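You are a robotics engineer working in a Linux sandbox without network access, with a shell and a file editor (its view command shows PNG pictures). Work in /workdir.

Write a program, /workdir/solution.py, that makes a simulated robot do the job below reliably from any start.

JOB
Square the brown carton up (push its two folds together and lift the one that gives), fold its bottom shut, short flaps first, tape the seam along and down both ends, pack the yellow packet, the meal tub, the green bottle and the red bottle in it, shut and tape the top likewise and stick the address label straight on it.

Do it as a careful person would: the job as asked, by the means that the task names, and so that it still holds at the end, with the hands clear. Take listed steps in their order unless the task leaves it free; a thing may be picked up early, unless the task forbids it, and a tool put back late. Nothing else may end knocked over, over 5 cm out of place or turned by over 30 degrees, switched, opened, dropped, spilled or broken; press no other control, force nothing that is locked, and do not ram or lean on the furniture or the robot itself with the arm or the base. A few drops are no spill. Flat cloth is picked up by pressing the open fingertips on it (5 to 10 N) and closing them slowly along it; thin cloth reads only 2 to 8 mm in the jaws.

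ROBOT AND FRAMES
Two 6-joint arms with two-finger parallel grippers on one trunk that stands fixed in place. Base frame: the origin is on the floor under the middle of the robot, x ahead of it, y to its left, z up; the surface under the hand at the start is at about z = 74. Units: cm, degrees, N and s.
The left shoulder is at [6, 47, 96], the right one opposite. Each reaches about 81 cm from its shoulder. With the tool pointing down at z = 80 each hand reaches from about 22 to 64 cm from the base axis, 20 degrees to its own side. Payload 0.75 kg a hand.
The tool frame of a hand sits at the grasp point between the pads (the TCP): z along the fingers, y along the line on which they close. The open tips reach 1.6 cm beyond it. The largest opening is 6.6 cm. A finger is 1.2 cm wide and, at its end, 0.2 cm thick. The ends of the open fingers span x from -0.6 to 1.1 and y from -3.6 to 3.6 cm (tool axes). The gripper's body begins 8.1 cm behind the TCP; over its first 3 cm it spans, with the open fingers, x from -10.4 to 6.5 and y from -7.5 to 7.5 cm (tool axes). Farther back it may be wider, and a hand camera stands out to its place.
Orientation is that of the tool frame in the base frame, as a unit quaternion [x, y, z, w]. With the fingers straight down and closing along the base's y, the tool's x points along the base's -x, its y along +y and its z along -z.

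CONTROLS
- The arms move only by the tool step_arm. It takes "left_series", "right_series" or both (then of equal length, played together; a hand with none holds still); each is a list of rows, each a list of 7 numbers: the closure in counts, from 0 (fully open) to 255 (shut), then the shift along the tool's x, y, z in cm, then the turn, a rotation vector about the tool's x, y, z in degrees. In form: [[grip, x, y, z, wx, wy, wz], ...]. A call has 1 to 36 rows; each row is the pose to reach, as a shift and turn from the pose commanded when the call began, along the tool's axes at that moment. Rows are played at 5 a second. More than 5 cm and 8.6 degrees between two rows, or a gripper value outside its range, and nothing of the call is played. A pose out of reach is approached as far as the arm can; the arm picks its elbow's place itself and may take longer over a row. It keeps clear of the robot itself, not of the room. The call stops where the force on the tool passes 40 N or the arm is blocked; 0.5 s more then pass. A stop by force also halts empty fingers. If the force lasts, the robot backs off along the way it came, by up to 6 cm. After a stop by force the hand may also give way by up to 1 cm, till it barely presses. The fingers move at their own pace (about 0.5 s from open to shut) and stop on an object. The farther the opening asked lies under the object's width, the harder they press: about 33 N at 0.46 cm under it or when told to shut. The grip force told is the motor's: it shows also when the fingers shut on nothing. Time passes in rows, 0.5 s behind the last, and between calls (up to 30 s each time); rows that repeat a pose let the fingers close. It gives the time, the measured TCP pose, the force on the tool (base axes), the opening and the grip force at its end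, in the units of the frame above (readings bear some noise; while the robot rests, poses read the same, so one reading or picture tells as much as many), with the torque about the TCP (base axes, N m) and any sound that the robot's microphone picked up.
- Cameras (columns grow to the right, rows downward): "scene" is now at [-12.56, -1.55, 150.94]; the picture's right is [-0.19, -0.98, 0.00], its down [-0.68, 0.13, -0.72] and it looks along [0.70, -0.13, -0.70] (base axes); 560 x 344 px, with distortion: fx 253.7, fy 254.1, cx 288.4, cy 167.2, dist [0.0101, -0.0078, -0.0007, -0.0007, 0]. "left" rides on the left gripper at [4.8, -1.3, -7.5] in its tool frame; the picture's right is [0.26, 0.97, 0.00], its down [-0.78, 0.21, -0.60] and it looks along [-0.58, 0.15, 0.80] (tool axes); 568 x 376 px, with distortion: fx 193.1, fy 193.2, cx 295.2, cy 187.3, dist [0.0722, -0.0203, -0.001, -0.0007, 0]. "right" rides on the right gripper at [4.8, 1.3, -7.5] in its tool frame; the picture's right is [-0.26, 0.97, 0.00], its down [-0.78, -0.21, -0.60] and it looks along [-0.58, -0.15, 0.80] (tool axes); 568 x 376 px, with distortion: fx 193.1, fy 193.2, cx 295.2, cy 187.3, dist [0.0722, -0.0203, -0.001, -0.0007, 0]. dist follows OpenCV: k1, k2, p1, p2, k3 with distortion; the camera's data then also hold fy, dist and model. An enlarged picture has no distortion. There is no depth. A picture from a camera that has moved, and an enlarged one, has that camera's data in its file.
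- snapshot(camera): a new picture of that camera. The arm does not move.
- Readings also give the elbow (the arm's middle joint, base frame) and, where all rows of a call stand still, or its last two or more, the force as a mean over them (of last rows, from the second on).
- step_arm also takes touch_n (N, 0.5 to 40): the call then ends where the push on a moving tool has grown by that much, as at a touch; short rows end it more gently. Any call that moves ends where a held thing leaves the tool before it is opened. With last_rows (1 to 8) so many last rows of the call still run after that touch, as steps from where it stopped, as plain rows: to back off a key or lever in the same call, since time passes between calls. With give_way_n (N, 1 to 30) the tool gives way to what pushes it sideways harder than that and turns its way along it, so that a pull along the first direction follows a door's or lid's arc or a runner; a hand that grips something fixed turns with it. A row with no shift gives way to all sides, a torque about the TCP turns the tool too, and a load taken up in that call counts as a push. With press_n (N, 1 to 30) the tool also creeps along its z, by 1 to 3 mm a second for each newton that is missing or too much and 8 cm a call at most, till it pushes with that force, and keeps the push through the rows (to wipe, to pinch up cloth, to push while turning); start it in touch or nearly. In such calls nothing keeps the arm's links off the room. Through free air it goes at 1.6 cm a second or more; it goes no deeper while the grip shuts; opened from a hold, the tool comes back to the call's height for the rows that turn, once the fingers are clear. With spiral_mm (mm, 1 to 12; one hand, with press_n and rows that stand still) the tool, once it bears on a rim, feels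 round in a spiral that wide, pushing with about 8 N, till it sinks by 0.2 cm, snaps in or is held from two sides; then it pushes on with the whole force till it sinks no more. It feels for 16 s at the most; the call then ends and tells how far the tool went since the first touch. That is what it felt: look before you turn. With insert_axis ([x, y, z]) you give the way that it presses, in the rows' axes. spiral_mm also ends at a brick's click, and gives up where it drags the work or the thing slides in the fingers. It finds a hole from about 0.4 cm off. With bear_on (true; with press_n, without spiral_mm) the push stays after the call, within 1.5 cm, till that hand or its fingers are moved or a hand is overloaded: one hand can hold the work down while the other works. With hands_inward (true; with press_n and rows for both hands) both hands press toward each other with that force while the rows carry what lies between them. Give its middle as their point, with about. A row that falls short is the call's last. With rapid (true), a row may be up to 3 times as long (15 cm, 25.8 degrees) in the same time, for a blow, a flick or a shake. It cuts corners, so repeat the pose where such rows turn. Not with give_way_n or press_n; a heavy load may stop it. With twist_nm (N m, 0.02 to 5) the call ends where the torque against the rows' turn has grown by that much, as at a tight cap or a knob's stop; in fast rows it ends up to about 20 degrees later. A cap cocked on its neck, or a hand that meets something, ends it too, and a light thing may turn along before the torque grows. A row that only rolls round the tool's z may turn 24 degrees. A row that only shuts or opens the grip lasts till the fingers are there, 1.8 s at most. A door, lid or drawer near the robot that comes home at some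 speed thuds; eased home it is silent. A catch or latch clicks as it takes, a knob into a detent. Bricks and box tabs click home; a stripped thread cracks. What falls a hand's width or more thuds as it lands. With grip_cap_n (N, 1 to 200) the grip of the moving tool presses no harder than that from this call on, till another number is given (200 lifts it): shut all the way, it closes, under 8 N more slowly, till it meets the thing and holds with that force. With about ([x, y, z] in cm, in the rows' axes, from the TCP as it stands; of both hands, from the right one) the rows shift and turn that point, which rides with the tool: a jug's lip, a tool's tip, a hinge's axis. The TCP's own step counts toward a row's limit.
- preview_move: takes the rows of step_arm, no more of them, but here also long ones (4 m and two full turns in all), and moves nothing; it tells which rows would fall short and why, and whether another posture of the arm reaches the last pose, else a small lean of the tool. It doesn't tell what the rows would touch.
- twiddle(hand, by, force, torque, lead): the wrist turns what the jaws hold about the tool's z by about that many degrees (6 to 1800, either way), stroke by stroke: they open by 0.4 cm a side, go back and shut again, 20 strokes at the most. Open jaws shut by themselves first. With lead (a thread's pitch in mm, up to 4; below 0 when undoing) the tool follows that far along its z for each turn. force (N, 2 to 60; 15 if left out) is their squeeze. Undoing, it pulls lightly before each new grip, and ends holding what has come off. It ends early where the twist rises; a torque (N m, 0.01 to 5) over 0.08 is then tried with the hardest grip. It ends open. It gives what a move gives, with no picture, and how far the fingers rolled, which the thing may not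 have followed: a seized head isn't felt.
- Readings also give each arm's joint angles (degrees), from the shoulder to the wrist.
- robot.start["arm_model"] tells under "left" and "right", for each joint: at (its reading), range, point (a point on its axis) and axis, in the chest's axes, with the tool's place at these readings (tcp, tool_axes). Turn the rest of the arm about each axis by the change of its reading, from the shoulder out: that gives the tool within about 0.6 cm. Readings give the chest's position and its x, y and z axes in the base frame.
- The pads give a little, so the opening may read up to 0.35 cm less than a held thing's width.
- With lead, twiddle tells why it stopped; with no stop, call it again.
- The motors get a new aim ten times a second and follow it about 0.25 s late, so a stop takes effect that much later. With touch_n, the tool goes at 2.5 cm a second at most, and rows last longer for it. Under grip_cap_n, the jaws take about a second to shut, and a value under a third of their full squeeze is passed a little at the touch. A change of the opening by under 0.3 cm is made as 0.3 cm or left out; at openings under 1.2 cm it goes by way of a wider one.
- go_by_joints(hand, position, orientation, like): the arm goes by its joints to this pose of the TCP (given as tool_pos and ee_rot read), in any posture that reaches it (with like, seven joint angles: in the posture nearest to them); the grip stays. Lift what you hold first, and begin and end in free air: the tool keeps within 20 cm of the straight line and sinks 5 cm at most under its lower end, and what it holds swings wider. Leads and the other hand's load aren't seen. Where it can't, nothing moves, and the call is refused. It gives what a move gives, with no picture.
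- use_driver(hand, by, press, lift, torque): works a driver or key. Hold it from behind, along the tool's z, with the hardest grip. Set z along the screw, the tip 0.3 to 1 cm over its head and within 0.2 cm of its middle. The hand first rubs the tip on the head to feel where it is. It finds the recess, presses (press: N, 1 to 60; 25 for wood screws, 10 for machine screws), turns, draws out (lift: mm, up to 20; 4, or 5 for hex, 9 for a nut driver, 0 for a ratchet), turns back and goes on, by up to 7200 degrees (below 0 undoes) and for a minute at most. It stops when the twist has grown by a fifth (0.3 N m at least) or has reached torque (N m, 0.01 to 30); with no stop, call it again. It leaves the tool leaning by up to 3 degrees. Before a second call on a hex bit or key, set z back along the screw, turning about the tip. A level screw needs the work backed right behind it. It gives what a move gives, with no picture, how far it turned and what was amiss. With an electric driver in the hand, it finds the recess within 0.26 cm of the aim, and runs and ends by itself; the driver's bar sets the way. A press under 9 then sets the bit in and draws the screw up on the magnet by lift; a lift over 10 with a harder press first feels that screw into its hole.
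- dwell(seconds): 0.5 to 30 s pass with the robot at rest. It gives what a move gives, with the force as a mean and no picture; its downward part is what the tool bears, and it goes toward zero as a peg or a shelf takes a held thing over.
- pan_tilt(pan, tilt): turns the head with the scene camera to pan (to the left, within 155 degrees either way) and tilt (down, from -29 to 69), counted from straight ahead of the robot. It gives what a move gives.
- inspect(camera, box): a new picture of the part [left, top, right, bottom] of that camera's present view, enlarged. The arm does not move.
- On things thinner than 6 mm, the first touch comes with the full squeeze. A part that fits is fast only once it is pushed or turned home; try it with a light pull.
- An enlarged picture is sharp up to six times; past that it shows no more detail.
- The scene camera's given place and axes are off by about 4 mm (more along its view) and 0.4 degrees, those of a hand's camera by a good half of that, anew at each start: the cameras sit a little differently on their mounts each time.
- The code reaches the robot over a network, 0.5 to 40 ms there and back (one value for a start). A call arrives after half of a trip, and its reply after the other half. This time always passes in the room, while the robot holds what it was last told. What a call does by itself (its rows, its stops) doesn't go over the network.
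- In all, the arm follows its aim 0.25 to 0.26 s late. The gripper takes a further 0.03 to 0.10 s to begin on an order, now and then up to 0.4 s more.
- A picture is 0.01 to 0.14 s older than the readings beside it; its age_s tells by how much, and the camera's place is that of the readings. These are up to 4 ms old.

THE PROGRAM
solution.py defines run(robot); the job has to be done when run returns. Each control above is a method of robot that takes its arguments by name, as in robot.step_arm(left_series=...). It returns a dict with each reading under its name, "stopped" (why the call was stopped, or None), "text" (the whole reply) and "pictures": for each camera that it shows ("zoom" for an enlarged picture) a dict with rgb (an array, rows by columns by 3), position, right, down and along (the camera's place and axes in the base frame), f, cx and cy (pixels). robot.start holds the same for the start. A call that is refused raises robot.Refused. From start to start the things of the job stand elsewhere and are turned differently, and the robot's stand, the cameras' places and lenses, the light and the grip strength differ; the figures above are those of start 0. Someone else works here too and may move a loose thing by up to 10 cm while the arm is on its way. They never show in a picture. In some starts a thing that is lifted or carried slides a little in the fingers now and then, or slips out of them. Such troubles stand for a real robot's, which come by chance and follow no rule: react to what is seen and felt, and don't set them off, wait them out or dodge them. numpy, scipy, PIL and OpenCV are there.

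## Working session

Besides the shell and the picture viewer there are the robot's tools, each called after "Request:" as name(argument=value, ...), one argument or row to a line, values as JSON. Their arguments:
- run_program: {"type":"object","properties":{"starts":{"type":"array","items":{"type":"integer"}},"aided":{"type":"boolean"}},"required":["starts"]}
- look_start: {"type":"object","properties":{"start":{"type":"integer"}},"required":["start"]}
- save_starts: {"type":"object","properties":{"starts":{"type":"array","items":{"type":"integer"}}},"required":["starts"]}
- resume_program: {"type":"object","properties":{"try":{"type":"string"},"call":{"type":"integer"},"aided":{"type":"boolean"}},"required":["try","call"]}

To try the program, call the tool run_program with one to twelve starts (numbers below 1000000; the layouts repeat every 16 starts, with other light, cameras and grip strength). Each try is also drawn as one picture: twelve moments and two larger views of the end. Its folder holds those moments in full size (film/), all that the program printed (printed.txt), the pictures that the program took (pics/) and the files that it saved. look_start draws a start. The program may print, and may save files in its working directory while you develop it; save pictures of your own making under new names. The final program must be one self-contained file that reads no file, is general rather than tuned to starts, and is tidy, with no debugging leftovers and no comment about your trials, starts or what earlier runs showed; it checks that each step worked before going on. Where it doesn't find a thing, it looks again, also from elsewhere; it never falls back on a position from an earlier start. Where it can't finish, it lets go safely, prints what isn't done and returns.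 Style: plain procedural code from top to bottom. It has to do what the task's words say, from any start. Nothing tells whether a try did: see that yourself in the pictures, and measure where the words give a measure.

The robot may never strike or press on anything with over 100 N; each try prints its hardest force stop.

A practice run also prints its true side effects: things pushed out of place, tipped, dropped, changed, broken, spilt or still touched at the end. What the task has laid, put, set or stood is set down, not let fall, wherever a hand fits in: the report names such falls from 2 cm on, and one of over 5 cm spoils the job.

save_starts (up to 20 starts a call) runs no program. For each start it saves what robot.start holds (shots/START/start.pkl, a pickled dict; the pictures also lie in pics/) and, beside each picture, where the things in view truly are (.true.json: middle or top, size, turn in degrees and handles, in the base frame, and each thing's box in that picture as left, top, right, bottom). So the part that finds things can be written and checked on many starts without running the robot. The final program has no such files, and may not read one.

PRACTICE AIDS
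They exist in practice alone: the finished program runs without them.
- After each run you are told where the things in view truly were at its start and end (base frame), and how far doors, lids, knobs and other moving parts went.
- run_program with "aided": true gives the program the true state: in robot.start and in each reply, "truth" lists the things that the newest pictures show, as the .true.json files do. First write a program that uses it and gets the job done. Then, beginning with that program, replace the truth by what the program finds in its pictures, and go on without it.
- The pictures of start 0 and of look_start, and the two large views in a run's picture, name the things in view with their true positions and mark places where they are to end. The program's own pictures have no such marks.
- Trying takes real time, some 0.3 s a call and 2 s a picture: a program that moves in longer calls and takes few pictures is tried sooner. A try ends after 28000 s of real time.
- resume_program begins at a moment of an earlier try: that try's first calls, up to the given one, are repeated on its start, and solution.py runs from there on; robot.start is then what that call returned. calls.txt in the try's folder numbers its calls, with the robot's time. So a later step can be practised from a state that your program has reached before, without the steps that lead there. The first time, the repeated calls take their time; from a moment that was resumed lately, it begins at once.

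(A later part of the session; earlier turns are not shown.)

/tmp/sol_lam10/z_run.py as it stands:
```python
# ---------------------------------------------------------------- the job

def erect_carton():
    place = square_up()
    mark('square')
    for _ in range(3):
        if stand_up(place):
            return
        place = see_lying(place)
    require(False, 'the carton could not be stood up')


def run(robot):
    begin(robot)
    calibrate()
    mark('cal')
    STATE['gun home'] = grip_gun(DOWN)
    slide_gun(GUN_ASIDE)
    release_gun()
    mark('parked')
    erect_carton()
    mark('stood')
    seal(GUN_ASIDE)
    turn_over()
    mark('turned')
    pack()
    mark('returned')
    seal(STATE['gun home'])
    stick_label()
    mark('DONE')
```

Request:
resume_program(
  try="087_start209",
  call=179,
)

```text
start 209: the program ran to its end; ended at 379 s after 29 calls; force stops 0; side effects: order back bottom is still touched; order front bottom is still touched; order gun is still touched; picture: runs/092_start209/film.png
truly, at the start (base frame, cm): brown carton middle [47.8, -8.0, 74.2], turned -87.0 degrees; yellow packet middle [52.6, 28.3, 75.7], turned -81.0 degrees; brown carton inside top [43.1, -8.2, 81.8], turned -87.0 degrees; meal tub middle [41.1, 14.1, 76.2], turned 123.0 degrees; green bottle middle [49.2, 15.5, 78.2], turned 88.0 degrees; red bottle middle [35.2, 24.2, 78.2], turned 130.0 degrees; address label middle [62.9, 14.4, 81.5], turned -88.0 degrees; brown carton left bottom flap middle [38.9, -4.8, 74.8], turned to 0.0 degrees (shut 90.0, open 0.0); brown carton front bottom flap middle [38.7, -8.4, 74.2], turned to 0.0 degrees (shut 90.0, open 0.0); brown carton left wall middle [47.7, -4.5, 74.8], turned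 to 2.0 degrees (shut 90.0, open 0.0); brown carton back bottom flap middle [39.4, -23.3, 75.1], turned to 0.0 degrees (shut 90.0, open 0.0); brown carton back wall middle [48.5, -22.9, 75.1], turned to 178.0 degrees (shut 90.0, open 0.0); brown carton left top flap middle [56.4, -4.1, 74.8], turned to 0.0 degrees (shut 90.0, open 0.0); brown carton front top flap middle [56.9, -7.6, 74.2], turned to 0.0 degrees (shut 90.0, open 0.0); brown carton back top flap middle [57.6, -22.5, 75.1], turned to 0.0 degrees (shut 90.0, open 0.0); label feeder middle [65.5, 14.5, 77.7], turned -88.0 degrees
truly, at the end (base frame, cm): brown carton middle [43.3, -1.8, 86.9], turned 176.0 degrees; brown carton inside top [42.7, -9.4, 91.6], turned 176.0 degrees; meal tub middle [41.1, 14.1, 76.2], turned 123.0 degrees; red bottle middle [35.2, 24.2, 78.2], turned 130.0 degrees; address label middle [62.9, 14.4, 81.5], turned -88.0 degrees; brown carton right bottom flap middle [35.0, -9.0, 91.8], turned to 90.0 degrees (shut 90.0, open 0.0); red tape gun middle [58.2, -26.2, 90.1], turned 23.0 degrees; brown carton front bottom flap middle [43.0, -5.6, 92.3], turned to 88.7 degrees (shut 90.0, open 0.0); brown carton back bottom flap middle [41.8, -13.2, 92.2], turned to 90.3 degrees (shut 90.0, open 0.0); brown carton right wall middle [31.2, -8.6, 86.9], turned to 87.4 degrees (shut 90.0, open 0.0); brown carton back wall middle [41.5, -17.0, 86.9], turned to 92.6 degrees (shut 90.0, open 0.0); brown carton left bottom flap middle [49.7, -9.8, 91.8], turned to 90.0 degrees (shut 90.0, open 0.0); brown carton right top flap middle [31.2, -8.6, 78.1], turned to 0.0 degrees (shut 90.0, open 0.0); brown carton left wall middle [53.5, -10.3, 86.9], turned to 87.4 degrees (shut 90.0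, open 0.0); brown carton back top flap middle [41.5, -17.0, 77.8], turned to 0.7 degrees (shut 90.0, open 0.0); brown carton left top flap middle [53.5, -10.3, 78.2], turned to -0.0 degrees (shut 90.0, open 0.0)
truly, parts that move: brown carton left bottom flap turns from 90 (shut) to 0 (open) degrees: 0 at the start, 0 to 90 on the way, 90 at the end; brown carton front bottom flap turns from 90 (shut) to 0 (open) degrees: 0 at the start, 0 to 89.8 on the way, 88.7 at the end; brown carton left wall turns from 90 (shut) to 0 (open) degrees: 2 at the start, 2 to 87.4 on the way, 87.4 at the end; brown carton back bottom flap turns from 90 (shut) to 0 (open) degrees: 0 at the start, 0 to 90.3 on the way, 90.3 at the end; brown carton back wall turns from 90 (shut) to 0 (open) degrees: 178 at the start, 92.6 to 178 on the way, 92.6 at the end; brown carton left top flap turns from 90 (shut) to 0 (open) degrees: 0 at the start, 0 to 0 on the way, -0 at the end; brown carton front top flap turns from 90 (shut) to 0 (open) degrees: 0 at the start, 0 to 0 on the way, 0 at the end; brown carton back top flap turns from 90 (shut) to 0 (open) degrees: 0 at the start, 0 to 0.7 on the way, 0.7 at the end
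```

```bash
cd /workdir && cut -c1-170 runs/092*/out.txt
```

```text
[46.25, -62.58, 86.16] [46.21, -62.29, 86.04] 2.17
0 181 r [ 45.4 -62.2  84.5] e[-0.2  0.5 -0.6] F[-1  0 -7] g2.17
2 183 r [ 45.1 -63.4  83.2] e[ 0.   0.8 -0.7] F[ 7 -8 -7] g2.17
4 185 r [ 44.6 -64.9  81.4] e[ 0.2  0.9 -0.5] F[ 7 -5 -3] g2.17
6 187 r [ 44.2 -66.8  78.7] e[ 0.2  0.9 -0.8] F[ 7 -6 -7] g2.17
8 189 r [ 44.2 -69.2  76. ] e[ 0.5  0.9 -0.4] F[ 5 -4  1] g2.17
NOTE approach 198 tape gun [-0.1 -0.1  0. ] 0.67
   near 0.67 27124
NOTE slip 207 [-0.1   1.77  0.  ] 12
up 207 rol [ 13.9 -16.4 -16.4] phi 12 inh [ 1.9 -8.2 36.2] t 90 box [ 0.3 -0.1  0.6] F [-10   0   1] T 0.08 g 2.17 
END 207 real 116
```

```bash
cd /workdir && cat sol/f_tape.py
```

```text
# ---------------------------------------------------------------- the tape gun

GUN_GRIP = np.array([-4.1, -1.7, 2.1])      # in the frame of the lying gun, from the table
GUN_LOAD = (6, DOWN.T @ [6, 1.5, .5])
GUN_ON_NOSE = (4.2, (0, 0, 0))
GUN_ROLLER = np.array([14.2, -5.05, 2.9])
ROLLER_IN_HAND = DOWN.T @ (GUN_ROLLER - GUN_GRIP)
GUN_PLAY = np.array([0, 0, 0, 0, 0, .045])  # how the gun turns in a grip of 30 N, in degrees per N cm
GUN_NOSE = np.array([14.2, -6.25, 0])
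GUN_ASIDE = np.array([48, -69, -8])
BESIDE_FAR_END = 16, -3, 11, -14
ROLLER_END, ROLLER_TOP = 12.5, 1.7          # the roller's middle in the box frame, on an end and on top


def gun_in_hand():
    """Pose of the gun in the tool frame, after it has slid along the fingers, turned and sunk between them."""
    slide, angle, sunk = STATE['slip']
    axes = turn(angle * Y) @ DOWN.T
    return slide * Z - axes @ (GUN_GRIP - sunk * X), axes


def holding_gun(pose):
    """The hand's pose that gives the gun this pose."""
    axes = pose[1] @ gun_in_hand()[1].T
    return pose[0] - axes @ gun_in_hand()[0], axes


def gun_grip(place):
    return holding_gun(on_table(place))


def grip_gun():
    """Grips the lying gun by its handle, as near to its head as the blade allows, and returns where it lies."""
    STATE['slip'] = np.zeros(3)
    for _ in range(5):
        place = find('tape gun')
        pose = gun_grip(place)
        place = approach('right', 'tape gun', place, raised(pose, 11) + (OPEN,), raised(pose, 5) + (5.5,))
        if place is None:
            continue
        for back in 0, .4, .8:
            settle('right')
            move(1, right=shifted(gun_grip(place), -back * on_table(place)[1][:, 0]))
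            settle('right')
            grip(right=0)
            if 1.8 < gap('right') < 2.45:
                STATE.setdefault('gun home', place)
                return place
            grip(right=5.5)
        withdraw('right')
    require(False, 'the tape gun could not be gripped')


def release_gun():
    grip(right=5.5)
    move(2, right=raised(goal('right'), 8))
    withdraw('right')


def slide_gun(place=GUN_ASIDE):
    """Slides the lying gun over the table to the place."""
    grip_gun()
    move(1, right=raised(goal('right'), .8))
    move(2, 4, right=raised(gun_grip(place), .8))
    move(1, right=gun_grip(place))
    release_gun()


def put_gun_back():
    """Slides the gun back to where it was found."""
    for _ in range(3):
        if 'gun home' not in STATE or (abs(find('tape gun') - STATE['gun home']) < [2.5, 2.5, 15]).all():
            return
        slide_gun(STATE['gun home'])
    require(False, 'the tape gun is not back in its place')


def gun_raising(place):
    """Poses that roll the gun upright with its nose on the table; lifted flat it would sag in the fingers."""
    lying = on_table(place)
    nose, (along, across, _) = placed(GUN_NOSE, lying), lying[1].T
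    return [holding_gun(shifted(swung(swung(lying, nose, 10 * k * along), nose, 2.5 * k * across), [0, 1.7 * k, .3]))
            for k in range(10)]


def on_gun(points):
    return placed(placed(points, gun_in_hand()), where('right'))


def roller_at(along, height, tilt, side=0.):
    """Pose with the roller at this point of the box frame and the handle tilted towards the robot."""
    axes = box_frame()[1] @ turn((90 - tilt) * Y) @ turn(90 * X)
    return holding_gun((placed([along, side, height], box_frame()), axes))


def roll_gun_down():
    """Rolls the gun, which stands on its nose, back onto its side and lets go of it."""
    relax('right')
    STATE['right']['load'] = GUN_ON_NOSE
    move(3, 5, right=gun_raising(GUN_ASIDE)[::-1])
    STATE['right']['load'] = NO_LOAD
    move(wait=1, right=gun_grip(GUN_ASIDE))
    gs('laid')
    release_gun()


def lay_gun():
    """Lays the upright gun down, out of the carton's way."""
    on_nose = gun_raising(GUN_ASIDE)[-1]
    move(2.5, 5, wait=1, right=[roller_at(2, 0, 35, -16), raised(on_nose, 3)])
    correct('right', point=ROLLER_IN_HAND)
    move(.6, right=on_nose)
    roll_gun_down()


def see_slip():
    """Updates how the gun sits in the fingers, from where the middles of its handle and its tape are seen."""
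    view = zoom(on_gun([2, 0, 2.9]), 26)
    around = np.radians(np.arange(0, 360, 10))
    roll = np.c_[3.7 + 5.3 * np.cos(around), .9 + 5.3 * np.sin(around), 0 * around]
    roll = roll[np.argsort(norm(on_gun(roll) - view['pose'][0]))[:14]]
    across = np.arange(-5, 5.01, .1)
    terms, offsets = [[.3, 0], [0, .05]], [0, 0]
    for colour, width, rows in (('red', 3.3, np.linspace([-14.5, -1.7, 0], [-6, -1.7, 0], 16)),
                                ('tape', 4.6, np.r_[roll, np.linspace([10, -5.4, 0], [14.2, -6.2, 0], 6)])):
        pixels = project(view, on_gun(rows[:, None] + np.outer(2.9 - across, Z))).astype(np.float32)
        hits = cv2.remap(colour_masks(view)[colour].astype(np.float32), pixels, None, cv2.INTER_LINEAR)
        for row, hit in zip(rows, hits):
            if abs(hit.sum() / 10 - width) < .6 and np.ptp(across[hit > .5]) < width + .6:
                terms.append([1, np.radians(row[0] - GUN_GRIP[0])])
                offsets.append(hit @ across / hit.sum())
    STATE['slip'][:2] += np.linalg.lstsq(terms, offsets, rcond=None)[0]
    print('NOTE slip', DBG['n'], STATE['slip'], len(terms))


def sits_well():
    """Whether the gun is still deep and straight enough between the fingers to tape with."""
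    return 1.8 < gap('right') < 2.6 and abs(STATE['slip'][0]) < 1.7 and abs(STATE['slip'][1]) < 14


def raise_gun():
    """Brings the gun upright beside the carton; if it has slipped on the way, it is laid down and gripped anew."""
    for _ in range(5):
        place = grip_gun()
        STATE['right']['load'] = GUN_ON_NOSE
        move(3, 5, right=gun_raising(place))
        if not sits_well():
            roll_gun_down()
            continue
        STATE['right']['load'] = GUN_LOAD
        move(2, 5, wait=1, right=[shifted(goal('right'), [0, 3, 4]), roller_at(*BESIDE_FAR_END)])
        see_slip()
        if sits_well():
            return
        lay_gun()
    require(False, 'the tape gun does not stay in the fingers')


def roller_place():
    origin, axes = box_frame()
    return axes.T @ (on_gun(GUN_ROLLER) - origin)


def aim_roller():
    """Keeps the roller on the seam in the moves to come."""
    STATE['right']['trim'] -= .6 * roller_place()[1] * box_frame()[1][:, 1]
    see_slip()


def roll_tape(*way, step=.6, side=0.):
    """Runs the roller through points (along, height, tilt, force along, force upward) of the box frame.

    Returns the torque with which the carton then turns the gun.
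    """
    poses, seam = [], box_frame()[1][:, 0]
    weakness = (30 / max(STATE['read']['right_gripper_force'], 19)) ** 1.5
    for along, height, tilt, level, upward in way:
        q = joints_of('right', roller_at(along, height, tilt, side * weakness))
        axes, points, pose = arm_chain('right', q)
        torque = np.cross(axes, placed(ROLLER_IN_HAND, pose) - points) @ (level * seam + upward * Z)
        poses.append(pose_of('right', q + (COMPLIANCE + GUN_PLAY * weakness) * torque))
    push('left', (1 - .6 * level) * seam - 14 * Z)
    require(move(step, 3, right=poses), 'the tape gun got stuck')
    gs(way[-1])
    require(gap('right') > 1, 'the tape gun slipped out of the fingers')
    return box_frame()[1][:, 1] @ STATE['read']['right_wrist_torque']


def tape_far_end(depth):
    """Starts the tape this far down the far end and brings the roller up over the edge."""
    STATE['heard'] = ''
    for press in 5, 6, 6.5:
        for _ in range(2):
            move(2, wait=1, right=roller_at(ROLLER_END + 2, -depth, 11))
            correct('right', point=ROLLER_IN_HAND)
            see_slip()
        roll_tape((ROLLER_END, -depth, 11, 0, 0), (ROLLER_END, -depth, 11, -press, 0))
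        see_slip()
        roll_tape((ROLLER_END, -2, 11, -press - .5, 2), (ROLLER_END, .5, 11, -press - 1, 2), step=.4)
        if 'rip' in STATE['heard']:
            break
    require('rip' in STATE['heard'], 'the tape did not stick')
    for height in 3, 4, 5:
        if roll_tape((ROLLER_END, height, 11, -4, 2), (10.5, height, 11, -2, 0), step=.4, side=-.75) > 0:
            break


def tape_top():
    """Rolls the tape along the seam; on the way the left hand makes room."""
    see_slip()
    roll_tape((10, ROLLER_TOP, 11, -1, -10), (3, ROLLER_TOP, 11, -1, -10))
    require(roller_place()[2] > .5, 'the tape gun is caught at the far edge')
    STATE['slip'][2] = max(roller_place()[2] - 2.1, 0)
    relax('left')
    beside = on_box([-1.5, 5.5, .6], lean(-10, 45, y=X))
    move(2, left=[raised(goal('left'), 3), raised(beside, 3)])
    move(1, left=beside)
    for along, tilt in (-3, 12), (-9, 14):
        aim_roller()
        roll_tape((along, ROLLER_TOP, tilt, -1, -10), step=1)
    roll_tape((-13.5, ROLLER_TOP, 18, -1, -9))


def tape_near_end(depth):
    """Rolls the tape this far down the near end and tips the gun until its blade cuts."""
    roll_tape((-14, 0, 50, 0, 0), (-14, -1.6, 54, 0, -2), step=1.5)
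    for press in 5.5, 7, 8.5, 10:
        aim_roller()
        if roll_tape((-ROLLER_END, -1.6, 54, press, -1)) > .97 and press > 6:
            break
    depth += .35 * (press - 7)
    roll_tape((-ROLLER_END, -depth, 54, press + 1.6, -2), step=.4)
    STATE['heard'] = ''
    for tipped in 38, 31, 24:
        roll_tape((-ROLLER_END, -depth, tipped, 6, -1), step=1)
        if 'snap' in STATE['heard']:
            break
    relax('right')
    move(1.5, 4, right=[roller_at(-15, -4.5, 35), roller_at(-14, -2, 35, -14)])
    relax('left')
    move(2, left=raised(where('left'), 6))
    withdraw('left')


def sees_tape(view, points):
    """For points of the box frame on the seam's line, whether they are more orange than the card beside them."""
    rgb = cv2.GaussianBlur(view['rgb'].astype(np.float32), (0, 0), 1.5) + 2
    pixels = project(view, placed(points + block((0,), (0, -5.5, 5.5), (0,))[:, None], box_frame()))
    tints = cv2.remap(np.log(rgb) @ np.float32([3, -2, -1]), pixels.astype(np.float32), None, cv2.INTER_LINEAR)
    print('NOTE tint', DBG['n'], (10 * (tints[0] - tints[1:].min(0))).round().astype(int))
    return tints[0] - tints[1:].min(0) > .3


def is_taped():
    """Looks for the tape along the seam and down the near end, and with the right hand down the far end."""
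    view = zoom(placed([-3, 0, -2], box_frame()), 24)
    top = sees_tape(view, block(range(-10, 11, 2), (0,), (.6,)))
    near = sees_tape(view, block((-LONG / 2 - BOARD,), (0,), (-1, -2.4, -3.8)))
    travel('right', on_box([20, -16, 3.5], frame([0, 1, -.35], x=Z)) + (OPEN,))
    far = sees_tape(snapshot('right'), block((LONG / 2 + BOARD,), (0,), (-2.6, -3.4, -4.2)))
    withdraw('right')
    return top.all() and near.all() and far.sum() >= 2


def seal():
    """Folds the upper flaps shut and tapes them."""
    shut_flaps()
    mark('shut')
    for attempt in range(3):
        if attempt:
            travel('left', left_flap(88, 3) + (OPEN,))
            hold_flaps_down()
        raise_gun()
        mark('gun')
        tape_far_end(3.3)
        tape_top()
        tape_near_end(3.7)
        lay_gun()
        see_box([90] * 4)
        mark('taped')
        if is_taped():
            STATE['taped'] = True
            return
    require(False, 'the tape does not cover the seam')
```

```bash
cd /workdir && cat sol/z_run.py && cat ed.py && cat mk2.py
```

```text
# ---------------------------------------------------------------- the job

def let_go():
    """Sets down what the hands hold, takes them clear of the work and puts the gun back."""
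    relax(*HANDS)
    if STATE['right']['load'] is GUN_LOAD:
        move(2, right=raised(where('right'), 10))
        lay_gun()
    for hand in HANDS:
        if where(hand)[0][2] < TABLE + 26:
            move(wait=3, **{hand: where(hand) + (min(gap(hand) + 2, OPEN),)})
            move(1.5, **{hand: raised(backed(goal(hand), 4), 6)})
        withdraw(hand)
    put_gun_back()


def run(robot):
    steps = [('calibrating', calibrate), ('moving the tape gun aside', slide_gun),
             ('squaring the carton up', erect_carton), ('shutting and taping the bottom', seal),
             ('turning the carton over', turn_over), ('packing', pack),
             ('shutting and taping the top', seal), ('sticking the label on', stick_label),
             ('putting the tape gun back', put_gun_back)]
    begin(robot)
    try:
        while steps:
            steps[0][1]()
            mark(steps[0][1].__name__)
            del steps[0]
        print('The carton is packed, taped and labelled.')
    except (RuntimeError, robot.Refused) as trouble:
        print(f'Stopped: {trouble}. Not done: {", ".join(name for name, _ in steps)}.')
        mark('FAILED')
        try:
            let_go()
        except (RuntimeError, robot.Refused) as more:
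            print(f'While letting go: {more}.')
# helper: rep(file, old, new) / between(file, start, end, new)
def rep(f,a,b,n=1):
    f='/workdir/'+f; s=open(f).read(); assert a in s,('missing',a[:60]); open(f,'w').write(s.replace(a,b) if n==0 else s.replace(a,b,n))
def cut(f,a,z,b):
    f='/workdir/'+f; s=open(f).read(); i=s.index(a); j=s.index(z,i) if z else len(s); open(f,'w').write(s[:i]+b+s[j:])
A,B,C,D,E,F,G,H=['sol/'+n+'.py' for n in 'a_base b_cal c_see d_carton e_flaps f_tape g_pack h_label'.split()]
# mk2.py [exp.py ...] [RUN:CALL | RUN_startN:CALL] | final : builds solution.py from sol/*.py
import sys,glob,pickle
src=''.join(open(f).read() for f in sorted(glob.glob('/workdir/sol/*.py')))
if 'final' not in sys.argv:
    st=None
    for a in sys.argv[1:]:
        if ':' in a:
            r,n=a.split(':'); st=(int(n),pickle.load(open(glob.glob(f'/workdir/runs/{r if "_" in r else r+"*"}/states.pkl')[0],'rb'))[int(n)])
    src+=open('/workdir/dev/shim.py').read()+''.join(open(a).read() for a in sys.argv[1:] if a.endswith('.py'))+'RESUME=%r\n'%(st,)
else:
    import re
    src=''.join(l for l in src.splitlines(True) if not re.match(r"\s*(sh\(|tr\(|gs\(|lb\(|mark\(|print\('NOTE|e=DBG)",l))
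open('/workdir/solution.py','w').write(src)
```

```bash
cd /workdir && cat sol/a_base.py
```

```text
"""Erects the carton, tapes its bottom, packs it, tapes its top and labels it.

A pose is (position, rotation matrix) of a TCP, in cm, in the base frame as
corrected by calibrate(). Angles are in degrees, forces in N.
"""
import itertools

import cv2
import numpy as np
from scipy.spatial.transform import Rotation

X, Y, Z = np.eye(3)
TABLE = 74.0
HANDS = ('left', 'right')
SHOULDER = {'left': np.array([6., 47, 96]), 'right': np.array([6., -47, 96])}
MIRROR = {'left': np.array([-1, 1, 1, -1, 1, -1]), 'right': np.ones(6)}
UPPER_ARM, FOREARM, HAND, ELBOW_OFFSET, REACH = 30.58, 30.0, 19.97, 11.24, 59.6
JOINT_MIN = np.array([-174, -103, 3, -174, 0, -174])
JOINT_MAX = np.array([174, 69.5, 177, 174, 125, 174])
COMPLIANCE = np.array([.55, .22, .25, .73, 1.55, 5.5]) / 100    # degrees per N cm
FRICTION_LAG = np.array([.2, .5, .45, .1, .1, .25])
REST = np.array([-15, -20, 115, 0, 85, 0])
OPEN = 6.6
NO_LOAD = (0, (0, 0, 0))    # a held thing's weight, and its middle in the tool frame
DOWN = np.diag([-1., 1, -1])

ROBOT = []      # the robot, while run() runs
STATE = {}      # newest readings, both arms' commands and what is known of the work


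def require(condition, what):
    """Gives the job up unless the condition holds."""
    if not condition:
        raise RuntimeError(what)


# ---------------------------------------------------------------- geometry

def norm(v):
    return np.linalg.norm(v, axis=-1)


def unit(v):
    v = np.asarray(v, float)
    return v / norm(v)[..., None]


def turn(vector):
    return cv2.Rodrigues(np.radians(np.asarray(vector, float)))[0]


def turn_vector(matrix):
    return Rotation.from_matrix(matrix).as_rotvec(degrees=True)


def wrap(angle, period=360):
    return (angle + period / 2) % period - period / 2


def frame(z, x=None, y=None):
    """Tool axes with the fingers along z and the x or y axis as near as can be to the given one."""
    z = unit(z)
    x = np.cross(y, z) if x is None else np.asarray(x, float)
    x = unit(x - z * (x @ z))
    return np.c_[x, np.cross(z, x), z]


def lean(to_x, to_y, x=None, y=None):
    """Tool axes pointing down, the wrist leaning by these angles towards x and y."""
    return frame([-np.tan(np.radians(to_x)), -np.tan(np.radians(to_y)), -1], x, y)


def tip_at(point, axes):
    return np.asarray(point, float) - axes @ [.25, 0, 1.6], axes


def shifted(pose, shift):
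    return pose[0] + shift, pose[1]


def raised(pose, height):
    return shifted(pose, height * Z)


def backed(pose, distance):
    return shifted(pose, -distance * pose[1][:, 2])


def swung(pose, pivot, vector):
    rotation = turn(vector)
    return pivot + rotation @ (pose[0] - pivot), rotation @ pose[1]


def placed(points, pose):
    return pose[0] + np.asarray(points, float) @ pose[1].T


def arm_chain(hand, q):
    """The six joint axes, a point on each, and the tool pose."""
    waist = turn(q[0] * Z)
    fore = waist @ turn((q[1] + q[2]) * Y)
    rolled = fore @ turn(q[3] * Z)
    tool = rolled @ turn(q[4] * Y) @ turn(q[5] * Z)
    shoulder = SHOULDER[hand]
    elbow = shoulder + UPPER_ARM * waist @ turn((q[1] + ELBOW_OFFSET) * Y)[:, 2]
    wrist = elbow + FOREARM * fore[:, 2]
    axes = np.array([Z, waist[:, 1], waist[:, 1], fore[:, 2], rolled[:, 1], tool[:, 2]])
    points = np.array([shoulder, shoulder, elbow, wrist, wrist, wrist])
    return axes, points, (wrist + HAND * tool[:, 2], tool)


def pose_of(hand, q):
    return arm_chain(hand, q)[2]


def joints_of(hand, pose):
    """Joint angles for a pose; the arm is stretched towards a pose that is too far."""
    wrist = pose[0] - HAND * pose[1][:, 2] - SHOULDER[hand]
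    span = min(norm(wrist), UPPER_ARM + FOREARM - .15)
    slope = np.degrees(np.arctan2(norm(wrist[:2]), wrist[2]))
    spare = (UPPER_ARM ** 2 - FOREARM ** 2) / span
    upper = slope - np.degrees(np.arccos((span + spare) / (2 * UPPER_ARM))) - ELBOW_OFFSET
    fore = slope + np.degrees(np.arccos((span - spare) / (2 * FOREARM)))
    waist = np.degrees(np.arctan2(wrist[1], wrist[0]))
    m = (turn(waist * Z) @ turn(fore * Y)).T @ pose[1]
    bend = [np.arctan2(m[1, 2], m[0, 2]), np.arccos(np.clip(m[2, 2], -1, 1)), np.arctan2(m[2, 1], -m[2, 0])]
    return np.r_[waist, upper, fore - upper, np.degrees(bend)]


def within_reach(hand, pose):
    """The pose, leant towards the shoulder as far as the arm needs to reach it."""
    home, back = SHOULDER[hand] - pose[0], -pose[1][:, 2]
    widest = np.arccos(np.clip((home @ home + HAND ** 2 - REACH ** 2) / (2 * HAND * norm(home)), -1, 1))
    excess = np.degrees(np.arccos(np.clip(unit(home) @ back, -1, 1)) - widest)
    return swung(pose, pose[0], excess * unit(np.cross(back, home))) if excess > 0 else pose


def reach_margin(hand, pose):
    """Degrees left to the nearest joint limit, to a straight elbow or to a straight wrist."""
    q = joints_of(hand, pose)
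    return min((q - JOINT_MIN).min(), (JOINT_MAX - q).min(), q[2] - 30, q[4] - 15)


# ---------------------------------------------------------------- motion

def call(name, **arguments):
    reply = getattr(ROBOT[0], name)(**arguments)
    if 'left_tool_pos' in reply:
        STATE['read'] = {key: value for key, value in reply.items() if key != 'pictures'}
    STATE['heard'] += str(reply.get('heard') or '')
    return reply


def read_pose(hand):
    read = STATE['read']
    return np.array(read[hand + '_tool_pos']), Rotation.from_quat(read[hand + '_ee_rot']).as_matrix()


def corrected(hand, q, error):
    """True tool pose for motor angles q, given the joints' zero errors and the shoulder's shift."""
    return shifted(pose_of(hand, q + error[:6]), error[6:9])


def where(hand):
    return corrected(hand, joints_of(hand, read_pose(hand)), STATE[hand]['error'])


def gap(hand):
    return STATE['read'][hand + '_finger_gap']


def goal(hand):
    return STATE[hand]['goal']


def push(hand, force=(0, 0, 0), lever=(0, 0, 0)):
    """From the next move on the soft arm exerts this force, at the lever's end from the TCP."""
    STATE[hand]['wrench'] = np.r_[force, np.cross(lever, force)]


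def motor_angles(hand, pose):
    """What to command so that the tool, under its load, truly gets to the pose."""
    arm = STATE[hand]
    q = joints_of(hand, within_reach(hand, shifted(pose, arm['trim'] - arm['error'][6:9])))
    axes, points, _ = arm_chain(hand, q)
    torque = np.cross(axes, pose[0] - points) @ arm['wrench'][:3] + axes @ arm['wrench'][3:]
    torque += np.cross(axes, placed(arm['load'][1], pose) - points) @ Z * arm['load'][0]
    q = q - arm['error'][:6] + COMPLIANCE * torque
    unbroken = arm['motors'] + wrap(q - arm['motors'])
    q = np.where(abs(unbroken) < 200, unbroken, q)
    arm['lead'] = np.clip(arm['lead'] + q - arm['motors'], -FRICTION_LAG, FRICTION_LAG)
    arm['motors'] = q
    return np.clip(q + arm['lead'], JOINT_MIN, JOINT_MAX)


def rows_between(hand, a, b):
    (p, r), (s, t) = pose_of(hand, a), pose_of(hand, b)
    return max(norm(s - p) / 4.4, norm(turn_vector(r.T @ t)) / 7.6, abs(b - a)[:6].max() / 14)


def split_rows(a, b):
    """Rows of motor angles from a to b, each short enough for the robot."""
    if max(rows_between(hand, a[hand], b[hand]) for hand in a) <= 1.1:
        return [b]
    middle = {hand: (a[hand] + b[hand]) / 2 for hand in a}
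    return split_rows(a, middle) + split_rows(middle, b)


def send_rows(rows):
    """Plays rows of motor angles and openings in one call; returns those left, and why it was stopped."""
    rows = [{hand: np.r_[STATE[hand]['sent'], STATE[hand]['gap']] for hand in HANDS}] + rows
    rows = [row for a, b in zip(rows, rows[1:]) for row in split_rows(a, b)]
    count, series = min(len(rows), 36), {}
    for hand in HANDS:
        origin, axes = pose_of(hand, STATE[hand]['sent'])
        series[hand + '_series'] = []
        for row in rows[:count]:
            p, r = pose_of(hand, row[hand])
            closure = float(np.clip((OPEN - row[hand][6]) / OPEN * 255, 0, 255))
            series[hand + '_series'].append([closure, *(axes.T @ (p - origin)).tolist(),
                                             *turn_vector(axes.T @ r).tolist()])
    reply = call('step_arm', **series)
    stopped = reply['stopped'] or ''
    if 'row ' in stopped:
        count = min(count, int(stopped.split('row ')[1].split()[0].strip(':,')))
    for hand in HANDS:
        STATE[hand]['gap'] = rows[count - 1][hand][6]
        short = any(key.startswith(hand + ' hand out of reach') and f' {count} (' in str(note)
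                    for key, note in reply.items())
        STATE[hand]['sent'] = joints_of(hand, read_pose(hand)) if stopped or short else rows[count - 1][hand][:6]
    return rows[count - bool(stopped):], stopped


def play(paths):
    """Plays equally long lists of (position, axes, opening); tells whether they ran to their end."""
    moving = list(paths)
    count = len(paths[moving[0]])
    paths = {hand: paths.get(hand, [goal(hand) + (STATE[hand]['gap'],)] * count) for hand in HANDS}
    rows = [{hand: np.r_[motor_angles(hand, path[k]), path[k][2]] for hand, path in paths.items()}
            for k in range(count)]
    stops = 0
    while rows and stops < 2:
        rows, stopped = send_rows(rows)
        stops += .25 if 'left the tool' in stopped else bool(stopped)
    for hand in moving:
        STATE[hand].update(dict(goal=where(hand), trim=np.zeros(3)) if rows else dict(goal=paths[hand][-1][:2]))
    return not rows


def between(hand, a, b, shares):
    """Poses on the line from a to b; wide turns go the way that the wrist's joints allow."""
    qa, qb = joints_of(hand, a), joints_of(hand, b)
    vector = turn_vector(a[1].T @ b[1])
    wide = norm(vector) > 30 and abs(qb - qa)[3:].max() > 45
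    return [(a[0] + (b[0] - a[0]) * t,
             pose_of(hand, qa + (qb - qa) * t)[1] if wide and t < 1 else a[1] @ turn(vector * t),
             a[2] + (b[2] - a[2]) * t) for t in shares]


def move(step=4., swing=7., wait=0, **ways):
    """Moves one or both hands through poses (each may carry an opening), step cm and swing degrees a row."""
    ways = {hand: way if isinstance(way, list) else [way] for hand, way in ways.items()}
    paths = {hand: [goal(hand) + (STATE[hand]['gap'],)] for hand in ways}
    for k in range(max(map(len, ways.values()))):
        legs, count = {}, 1
        for hand, way in ways.items():
            start = paths[hand][-1]
            legs[hand] = start, (way[min(k, len(way) - 1)] + start[2:])[:3]
            rough = between(hand, *legs[hand], np.linspace(0, 1, 5))
            angle = sum(norm(turn_vector(a[1].T @ b[1])) for a, b in zip(rough, rough[1:]))
            count = max(count, int(np.ceil(max(norm(rough[-1][0] - start[0]) / step, angle / swing))))
        for hand in ways:
            paths[hand] += between(hand, *legs[hand], np.arange(1, count + 1) / count)
    return play({hand: path[1:] + path[-1:] * wait for hand, path in paths.items()})


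def grip(**gaps):
    return move(wait=3, **{hand: goal(hand) + (opening,) for hand, opening in gaps.items()})


def correct(hand, axes=(1, 1, 1), limit=1.5, point=(0, 0, 0)):
    """Trims the coming moves by what a point of the tool now lags behind its goal."""
    lag = (placed(point, goal(hand)) - placed(point, where(hand))) * axes
    STATE[hand]['trim'] = np.clip(STATE[hand]['trim'] + .8 * lag, -limit, limit)
    return norm(lag)


def settle(hand):
    if correct(hand) > .25:
        move(**{hand: goal(hand)})


def relax(*hands):
    for hand in hands:
        STATE[hand]['trim'] = np.zeros(3)
        push(hand)


def rest(*hands):
    """Takes hands that are clear of the work out of the head camera's view."""
    relax(*hands)
    move(**{hand: pose_of(hand, REST * MIRROR[hand]) + (OPEN,) for hand in hands})


def travel(hand, pose, over=None):
    """Moves a free hand to the pose, crossing the table no lower than the given height."""
    over = STATE['clear'] if over is None else over
    require(norm(pose[0] - SHOULDER[hand]) < REACH + HAND, 'the work is out of reach')
    relax(hand)
    way = [shifted(end, (over - end[0][2]) * Z) for end in (goal(hand), pose) if end[0][2] < over]
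    far = norm((goal(hand)[0] - pose[0])[:2]) > 12
    require(move(wait=1, **{hand: (way if far else []) + [pose]}), 'an arm met something on its way')


def withdraw(hand):
    travel(hand, shifted(goal(hand), max(STATE['clear'] - goal(hand)[0][2], 0) * Z))
    rest(hand)


def steer(steps, swing=5., down=.7):
    """Moves loaded hands through steps ({hand: pose}), making up for their lag after each."""
    for step in steps:
        move(1, swing, **step)
        for hand in step:
            correct(hand, limit=3)
            STATE[hand]['trim'][2] = np.clip(STATE[hand]['trim'][2], -down, 1.5)


def begin(robot):
    ROBOT[:] = [robot]
    STATE.clear()
    STATE.update(read=robot.start, heard='', taped=False, clear=TABLE + 14, scene_error=np.zeros(6))
    for hand in HANDS:
        q = joints_of(hand, read_pose(hand))
        STATE[hand] = dict(goal=read_pose(hand), gap=OPEN, sent=q, motors=q, lead=np.zeros(6),
                           error=np.zeros(15), load=NO_LOAD)
        relax(hand)
```

```bash
cd /workdir && diff <(sed -n '/the tape gun$/,/^def seal/p' dev/final_a.py) sol/f_tape.py | grep '^<' | head -90; cat dev/shim.py; cat s2.sh
```

```text
<     return placed(GUN_GRIP, on_table(place)), turn(place[2] * Z) @ DOWN
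<     """Grips the lying gun by its handle and returns where it lies."""
<         settle('right')
<         move(1, right=gun_grip(place))
<         settle('right')
<         grip(right=0)
<         if 1.8 < gap('right') < 2.45:
<             STATE.setdefault('gun home', place)
<             return place
<         grip(right=OPEN)
<     nose, axes = placed(GUN_NOSE, on_table(place)), on_table(place)[1]
<     return [shifted(swung(swung(gun_grip(place), nose, 10 * k * axes[:, 0]), nose, 2.5 * k * axes[:, 1]),
<                     [0, 1.7 * k, .3]) for k in range(10)]
< 
< 
< def gun_in_hand():
<     """Pose of the gun in the tool frame, after it has slid along the fingers, turned and sunk between them."""
<     slide, angle, sunk = STATE['slip']
<     axes = turn(angle * Y) @ DOWN.T
<     return slide * Z - axes @ (GUN_GRIP - sunk * X), axes
<     axes = box_frame()[1] @ turn((90 - tilt) * Y) @ turn(90 * X) @ gun_in_hand()[1].T
<     return placed([along, side, height], box_frame()) - axes @ placed(GUN_ROLLER, gun_in_hand()), axes
< def lay_gun():
<     """Lays the upright gun down on its side, out of the carton's way."""
<     way = gun_raising(GUN_ASIDE)[::-1]
<     move(2.5, 5, wait=1, right=[roller_at(2, 0, 35, -16), raised(way[0], 3)])
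<     correct('right', point=ROLLER_IN_HAND)
<     move(.6, right=way[0])
<     move(3, 5, right=way)
<     """Brings the gun upright beside the carton; if it has all but slid out of the fingers, it is gripped anew."""
<     for _ in range(4):
<         STATE['slip'] = np.zeros(3)
<         STATE['right']['load'] = GUN_LOAD
<         move(2, 5, wait=1, right=[shifted(goal('right'), [0, 3, 4]), roller_at(16, -3, 11, -14)])
<         if gap('right') < 1:
<             STATE['right']['load'] = NO_LOAD
<             withdraw('right')
<         if abs(STATE['slip'][0]) < 2.4 and abs(STATE['slip'][1]) < 15:
# ---- debug shim
import pickle, time, builtins, traceback
np.set_printoptions(precision=2,suppress=True,linewidth=200)
def print(*a): builtins.print(*a,file=open('out.txt','a'))
DBG={'n':0,'truth':{},'log':[],'states':{},'tag':None}
_call=call
def call(name,**kw):
    DBG['states'][DBG['n']]=pickle.dumps((dict(STATE,read={k:v for k,v in STATE['read'].items() if k!='pictures'}),DBG['truth']))
    r=_call(name,**kw); DBG['n']+=1; n=DBG['n']
    DBG['truth'].update({e['name']:dict(e,n=n) for e in r.get('truth') or []})
    fr=[f'{f.name}:{f.lineno}' for f in traceback.extract_stack()[:-1] if f.name not in('play','move','run','main','<module>','wrapper') and 'solution' in f.filename]
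    DBG['log'].append((n,name,kw,{k:v for k,v in r.items() if k!='pictures'},fr))
    if r.get('stopped') and 'left the tool' not in r['stopped']: print('STOP',n,fr,r['stopped'][11:90])
    if 'out of reach' in r.get('text',''): print('SHORT',n,fr,r['text'].split('out of reach')[1].split('\n')[0][35:])
    if r.get('heard') and r['heard']!='rip': print('HEARD',n,r['heard'])
    return r
_make_view=make_view
def make_view(p,hand=None):
    v=_make_view(p,hand); n=DBG['n']; v['n']=n
    cv2.imwrite(f'v{n:03d}.png',v['rgb'][...,::-1]); pickle.dump(dict(v,rgb=None,truth=DBG['truth']),open(f'v{n:03d}.pk','wb')); return v
_play=play
def play(paths):
    for h,path in paths.items():
        m,k=min((reach_margin(h,within_reach(h,p[:2]))-99*(norm(turn_vector(within_reach(h,p[:2])[1].T@p[1]))>12 and p[0][2]<97),k) for k,p in enumerate(path))
        if m<0: print('REACH',h,DBG['n']+1,[f'{f.name}:{f.lineno}' for f in traceback.extract_stack() if f.name not in('play','move','grip')][-1],joints_of(h,path[k]).round(),round(float(norm(path[k][0]-HAND*path[k][1][:,2]-SHOULDER[h])),1))
    return _play(paths)
def mark(name): print('MARK',name,DBG['n'],STATE['read']['t'])
def sh(tag='',hands=HANDS):
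    print(tag,DBG['n'],*[f"{h[0]} {where(h)[0].round(1)} e{(where(h)[0]-goal(h)[0]).round(1)} F{np.round(STATE['read'][h+'_force']).astype(int)} g{gap(h)}" for h in hands])
def lagforce(h):
    q=joints_of(h,read_pose(h)); ax,pt,P=arm_chain(h,q); J=np.cross(ax,P[0]-pt); w=COMPLIANCE/FRICTION_LAG
    return np.linalg.lstsq(J*w[:,None],(STATE[h]['sent']-q)/FRICTION_LAG,rcond=None)[0]
def tr(tag=''):
    o=[]
    for k,e in DBG['truth'].items():
        if e['n']<DBG['n']: continue
        k=k.replace('brown carton ','')
        if 'now' in e and ('wall' in k and 'left' not in k or 'flap' in k and abs(e['now'])<2): pass
        elif 'now' in e: o.append(''.join(w[0] for w in k.split()[:2])+'=%d'%e['now'])
        elif k=='brown carton': o.append(f"ton {e['centre']} y{e['yaw']:.0f} t{e['tilt']}")
    print(tag,DBG['n'],' '.join(sorted(o)))
_run=globals().get('run')
def run(robot):
    t=time.time()
    try:
        if RESUME:
            ROBOT[:]=[robot]; DBG['n']=RESUME[0]; s,DBG['truth']=pickle.loads(RESUME[1]); STATE.update(s); STATE.setdefault('taped',int(STATE.get('height',99)<86))
        elif 'main' in globals(): begin(robot)
        main() if 'main' in globals() else _run(robot)
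    except Exception: print("Error",[f"{f.name}:{f.lineno}" for f in traceback.extract_tb(__import__("sys").exc_info()[2])][2:],traceback.format_exc().splitlines()[-1])
    finally:
        DBG['states'][DBG['n']]=pickle.dumps((STATE,DBG['truth'])); pickle.dump(DBG['states'],open('states.pkl','wb')); pickle.dump(DBG['log'],open('log.pkl','wb')); print('END',DBG['n'],'real',round(time.time()-t))
def tbox():
    T=DBG['truth']; w=[T[k] for k in('brown carton','brown carton back wall','brown carton left wall','brown carton right wall') if k in T]
    if len(w)<4: w=w[:2]*2
    a,b=sorted((w[:2],w[2:]),key=lambda p:-min(e['n'] for e in p))[0]
    c=(np.array(a['centre'])+b['centre'])/2; d=np.array(a['centre'])-b['centre']
    yaw=a['yaw'] if a is w[0] else np.degrees(np.arctan2(d[1],d[0])); return np.r_[c[:2],wrap(yaw,180)],DBG['n']-min(a['n'],b['n'])
_see_box=see_box
def see_box(*a,**k):
    try: return _see_box(*a,**k)
    finally:
        if DBG['truth']: t,age=tbox(); tr(f"see {STATE['box'][:4].round(1)}{STATE['box'][4:].round().astype(int)} err{(STATE['box'][:3]-t).round(1)}"+'old'*(age>0))
        else: print('see',DBG['n'],STATE['box'].round(1))
TN={'label':'address label','tape gun':'red tape gun'}
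_agreement=agreement
def agreement(v,p):
    r=_agreement(v,p)
    if __import__('sys')._getframe(1).f_code.co_name=='approach': print('   near',round(r[0]/max(r[1],1),2),r[1])
    return r
def gs(tag=''):
    c,C=box_frame(); p,R=where('right'); G=R@DOWN.T; e=DBG['truth'].get('red tape gun'); r=STATE['read']
    print(tag,DBG['n'],'rol',roller_place().round(1),'phi',round(np.degrees(np.arctan2(G[:,0]@C[:,0],-G[2,0]))),*(['inh',(G.T@(np.array(e['centre'])-p)+GUN_GRIP-[0,0,2.9]).round(1),'t',e['tilt'],'box',(tbox()[0]-STATE['box'][:3]).round(1)] if e else []),'F',(C.T@r['right_force']).round().astype(int),'T',round(C[:,1]@r['right_wrist_torque'],2),'g',gap('right'),r.get('heard') or '')
def lb(tag='',hand='left'):
    zoom(placed([0,0,5],where('left')),13); e=DBG['truth'].get('address label'); hand and snapshot(hand)
    sh(tag,['left']); e and print('   label',e['centre'],e['yaw'],e.get('tilt'),e.get('size'),'age',DBG['n']-e['n'])
#!/bin/bash
# s2.sh RUN : phases that took more calls than usual + anomalies
cd /workdir; python3 - "$@" <<'PY'
import glob,sys,re
usual=[44,17,37,12,20,40,13,39,5,14,17,88,15,20,40,13,39,5,29,22]
for d in sorted(glob.glob('runs/%s_*'%sys.argv[1])):
    t=open(d+'/out.txt').read(); m=re.findall(r'MARK (\S+) (\d+)',t); o=[];p=0
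    for k,(a,n) in enumerate(m):
        n=int(n)
        if len(m)!=20 or n-p>usual[k]+3: o.append(f'{a}:{p}-{n}' if len(m)==20 else f'{a[:4]}:{n}')
        p=n
    print(d[9:],t.strip().split('\n')[-2][:30] if 'FAILED' not in t else 'FAILED',*o)
    for l in [l for l in t.split('\n') if re.match('STOP|Error|Stopped|While|SHORT|NOTE drag|.*thud',l)][:4]: print('    ',l[:150])
PY
```

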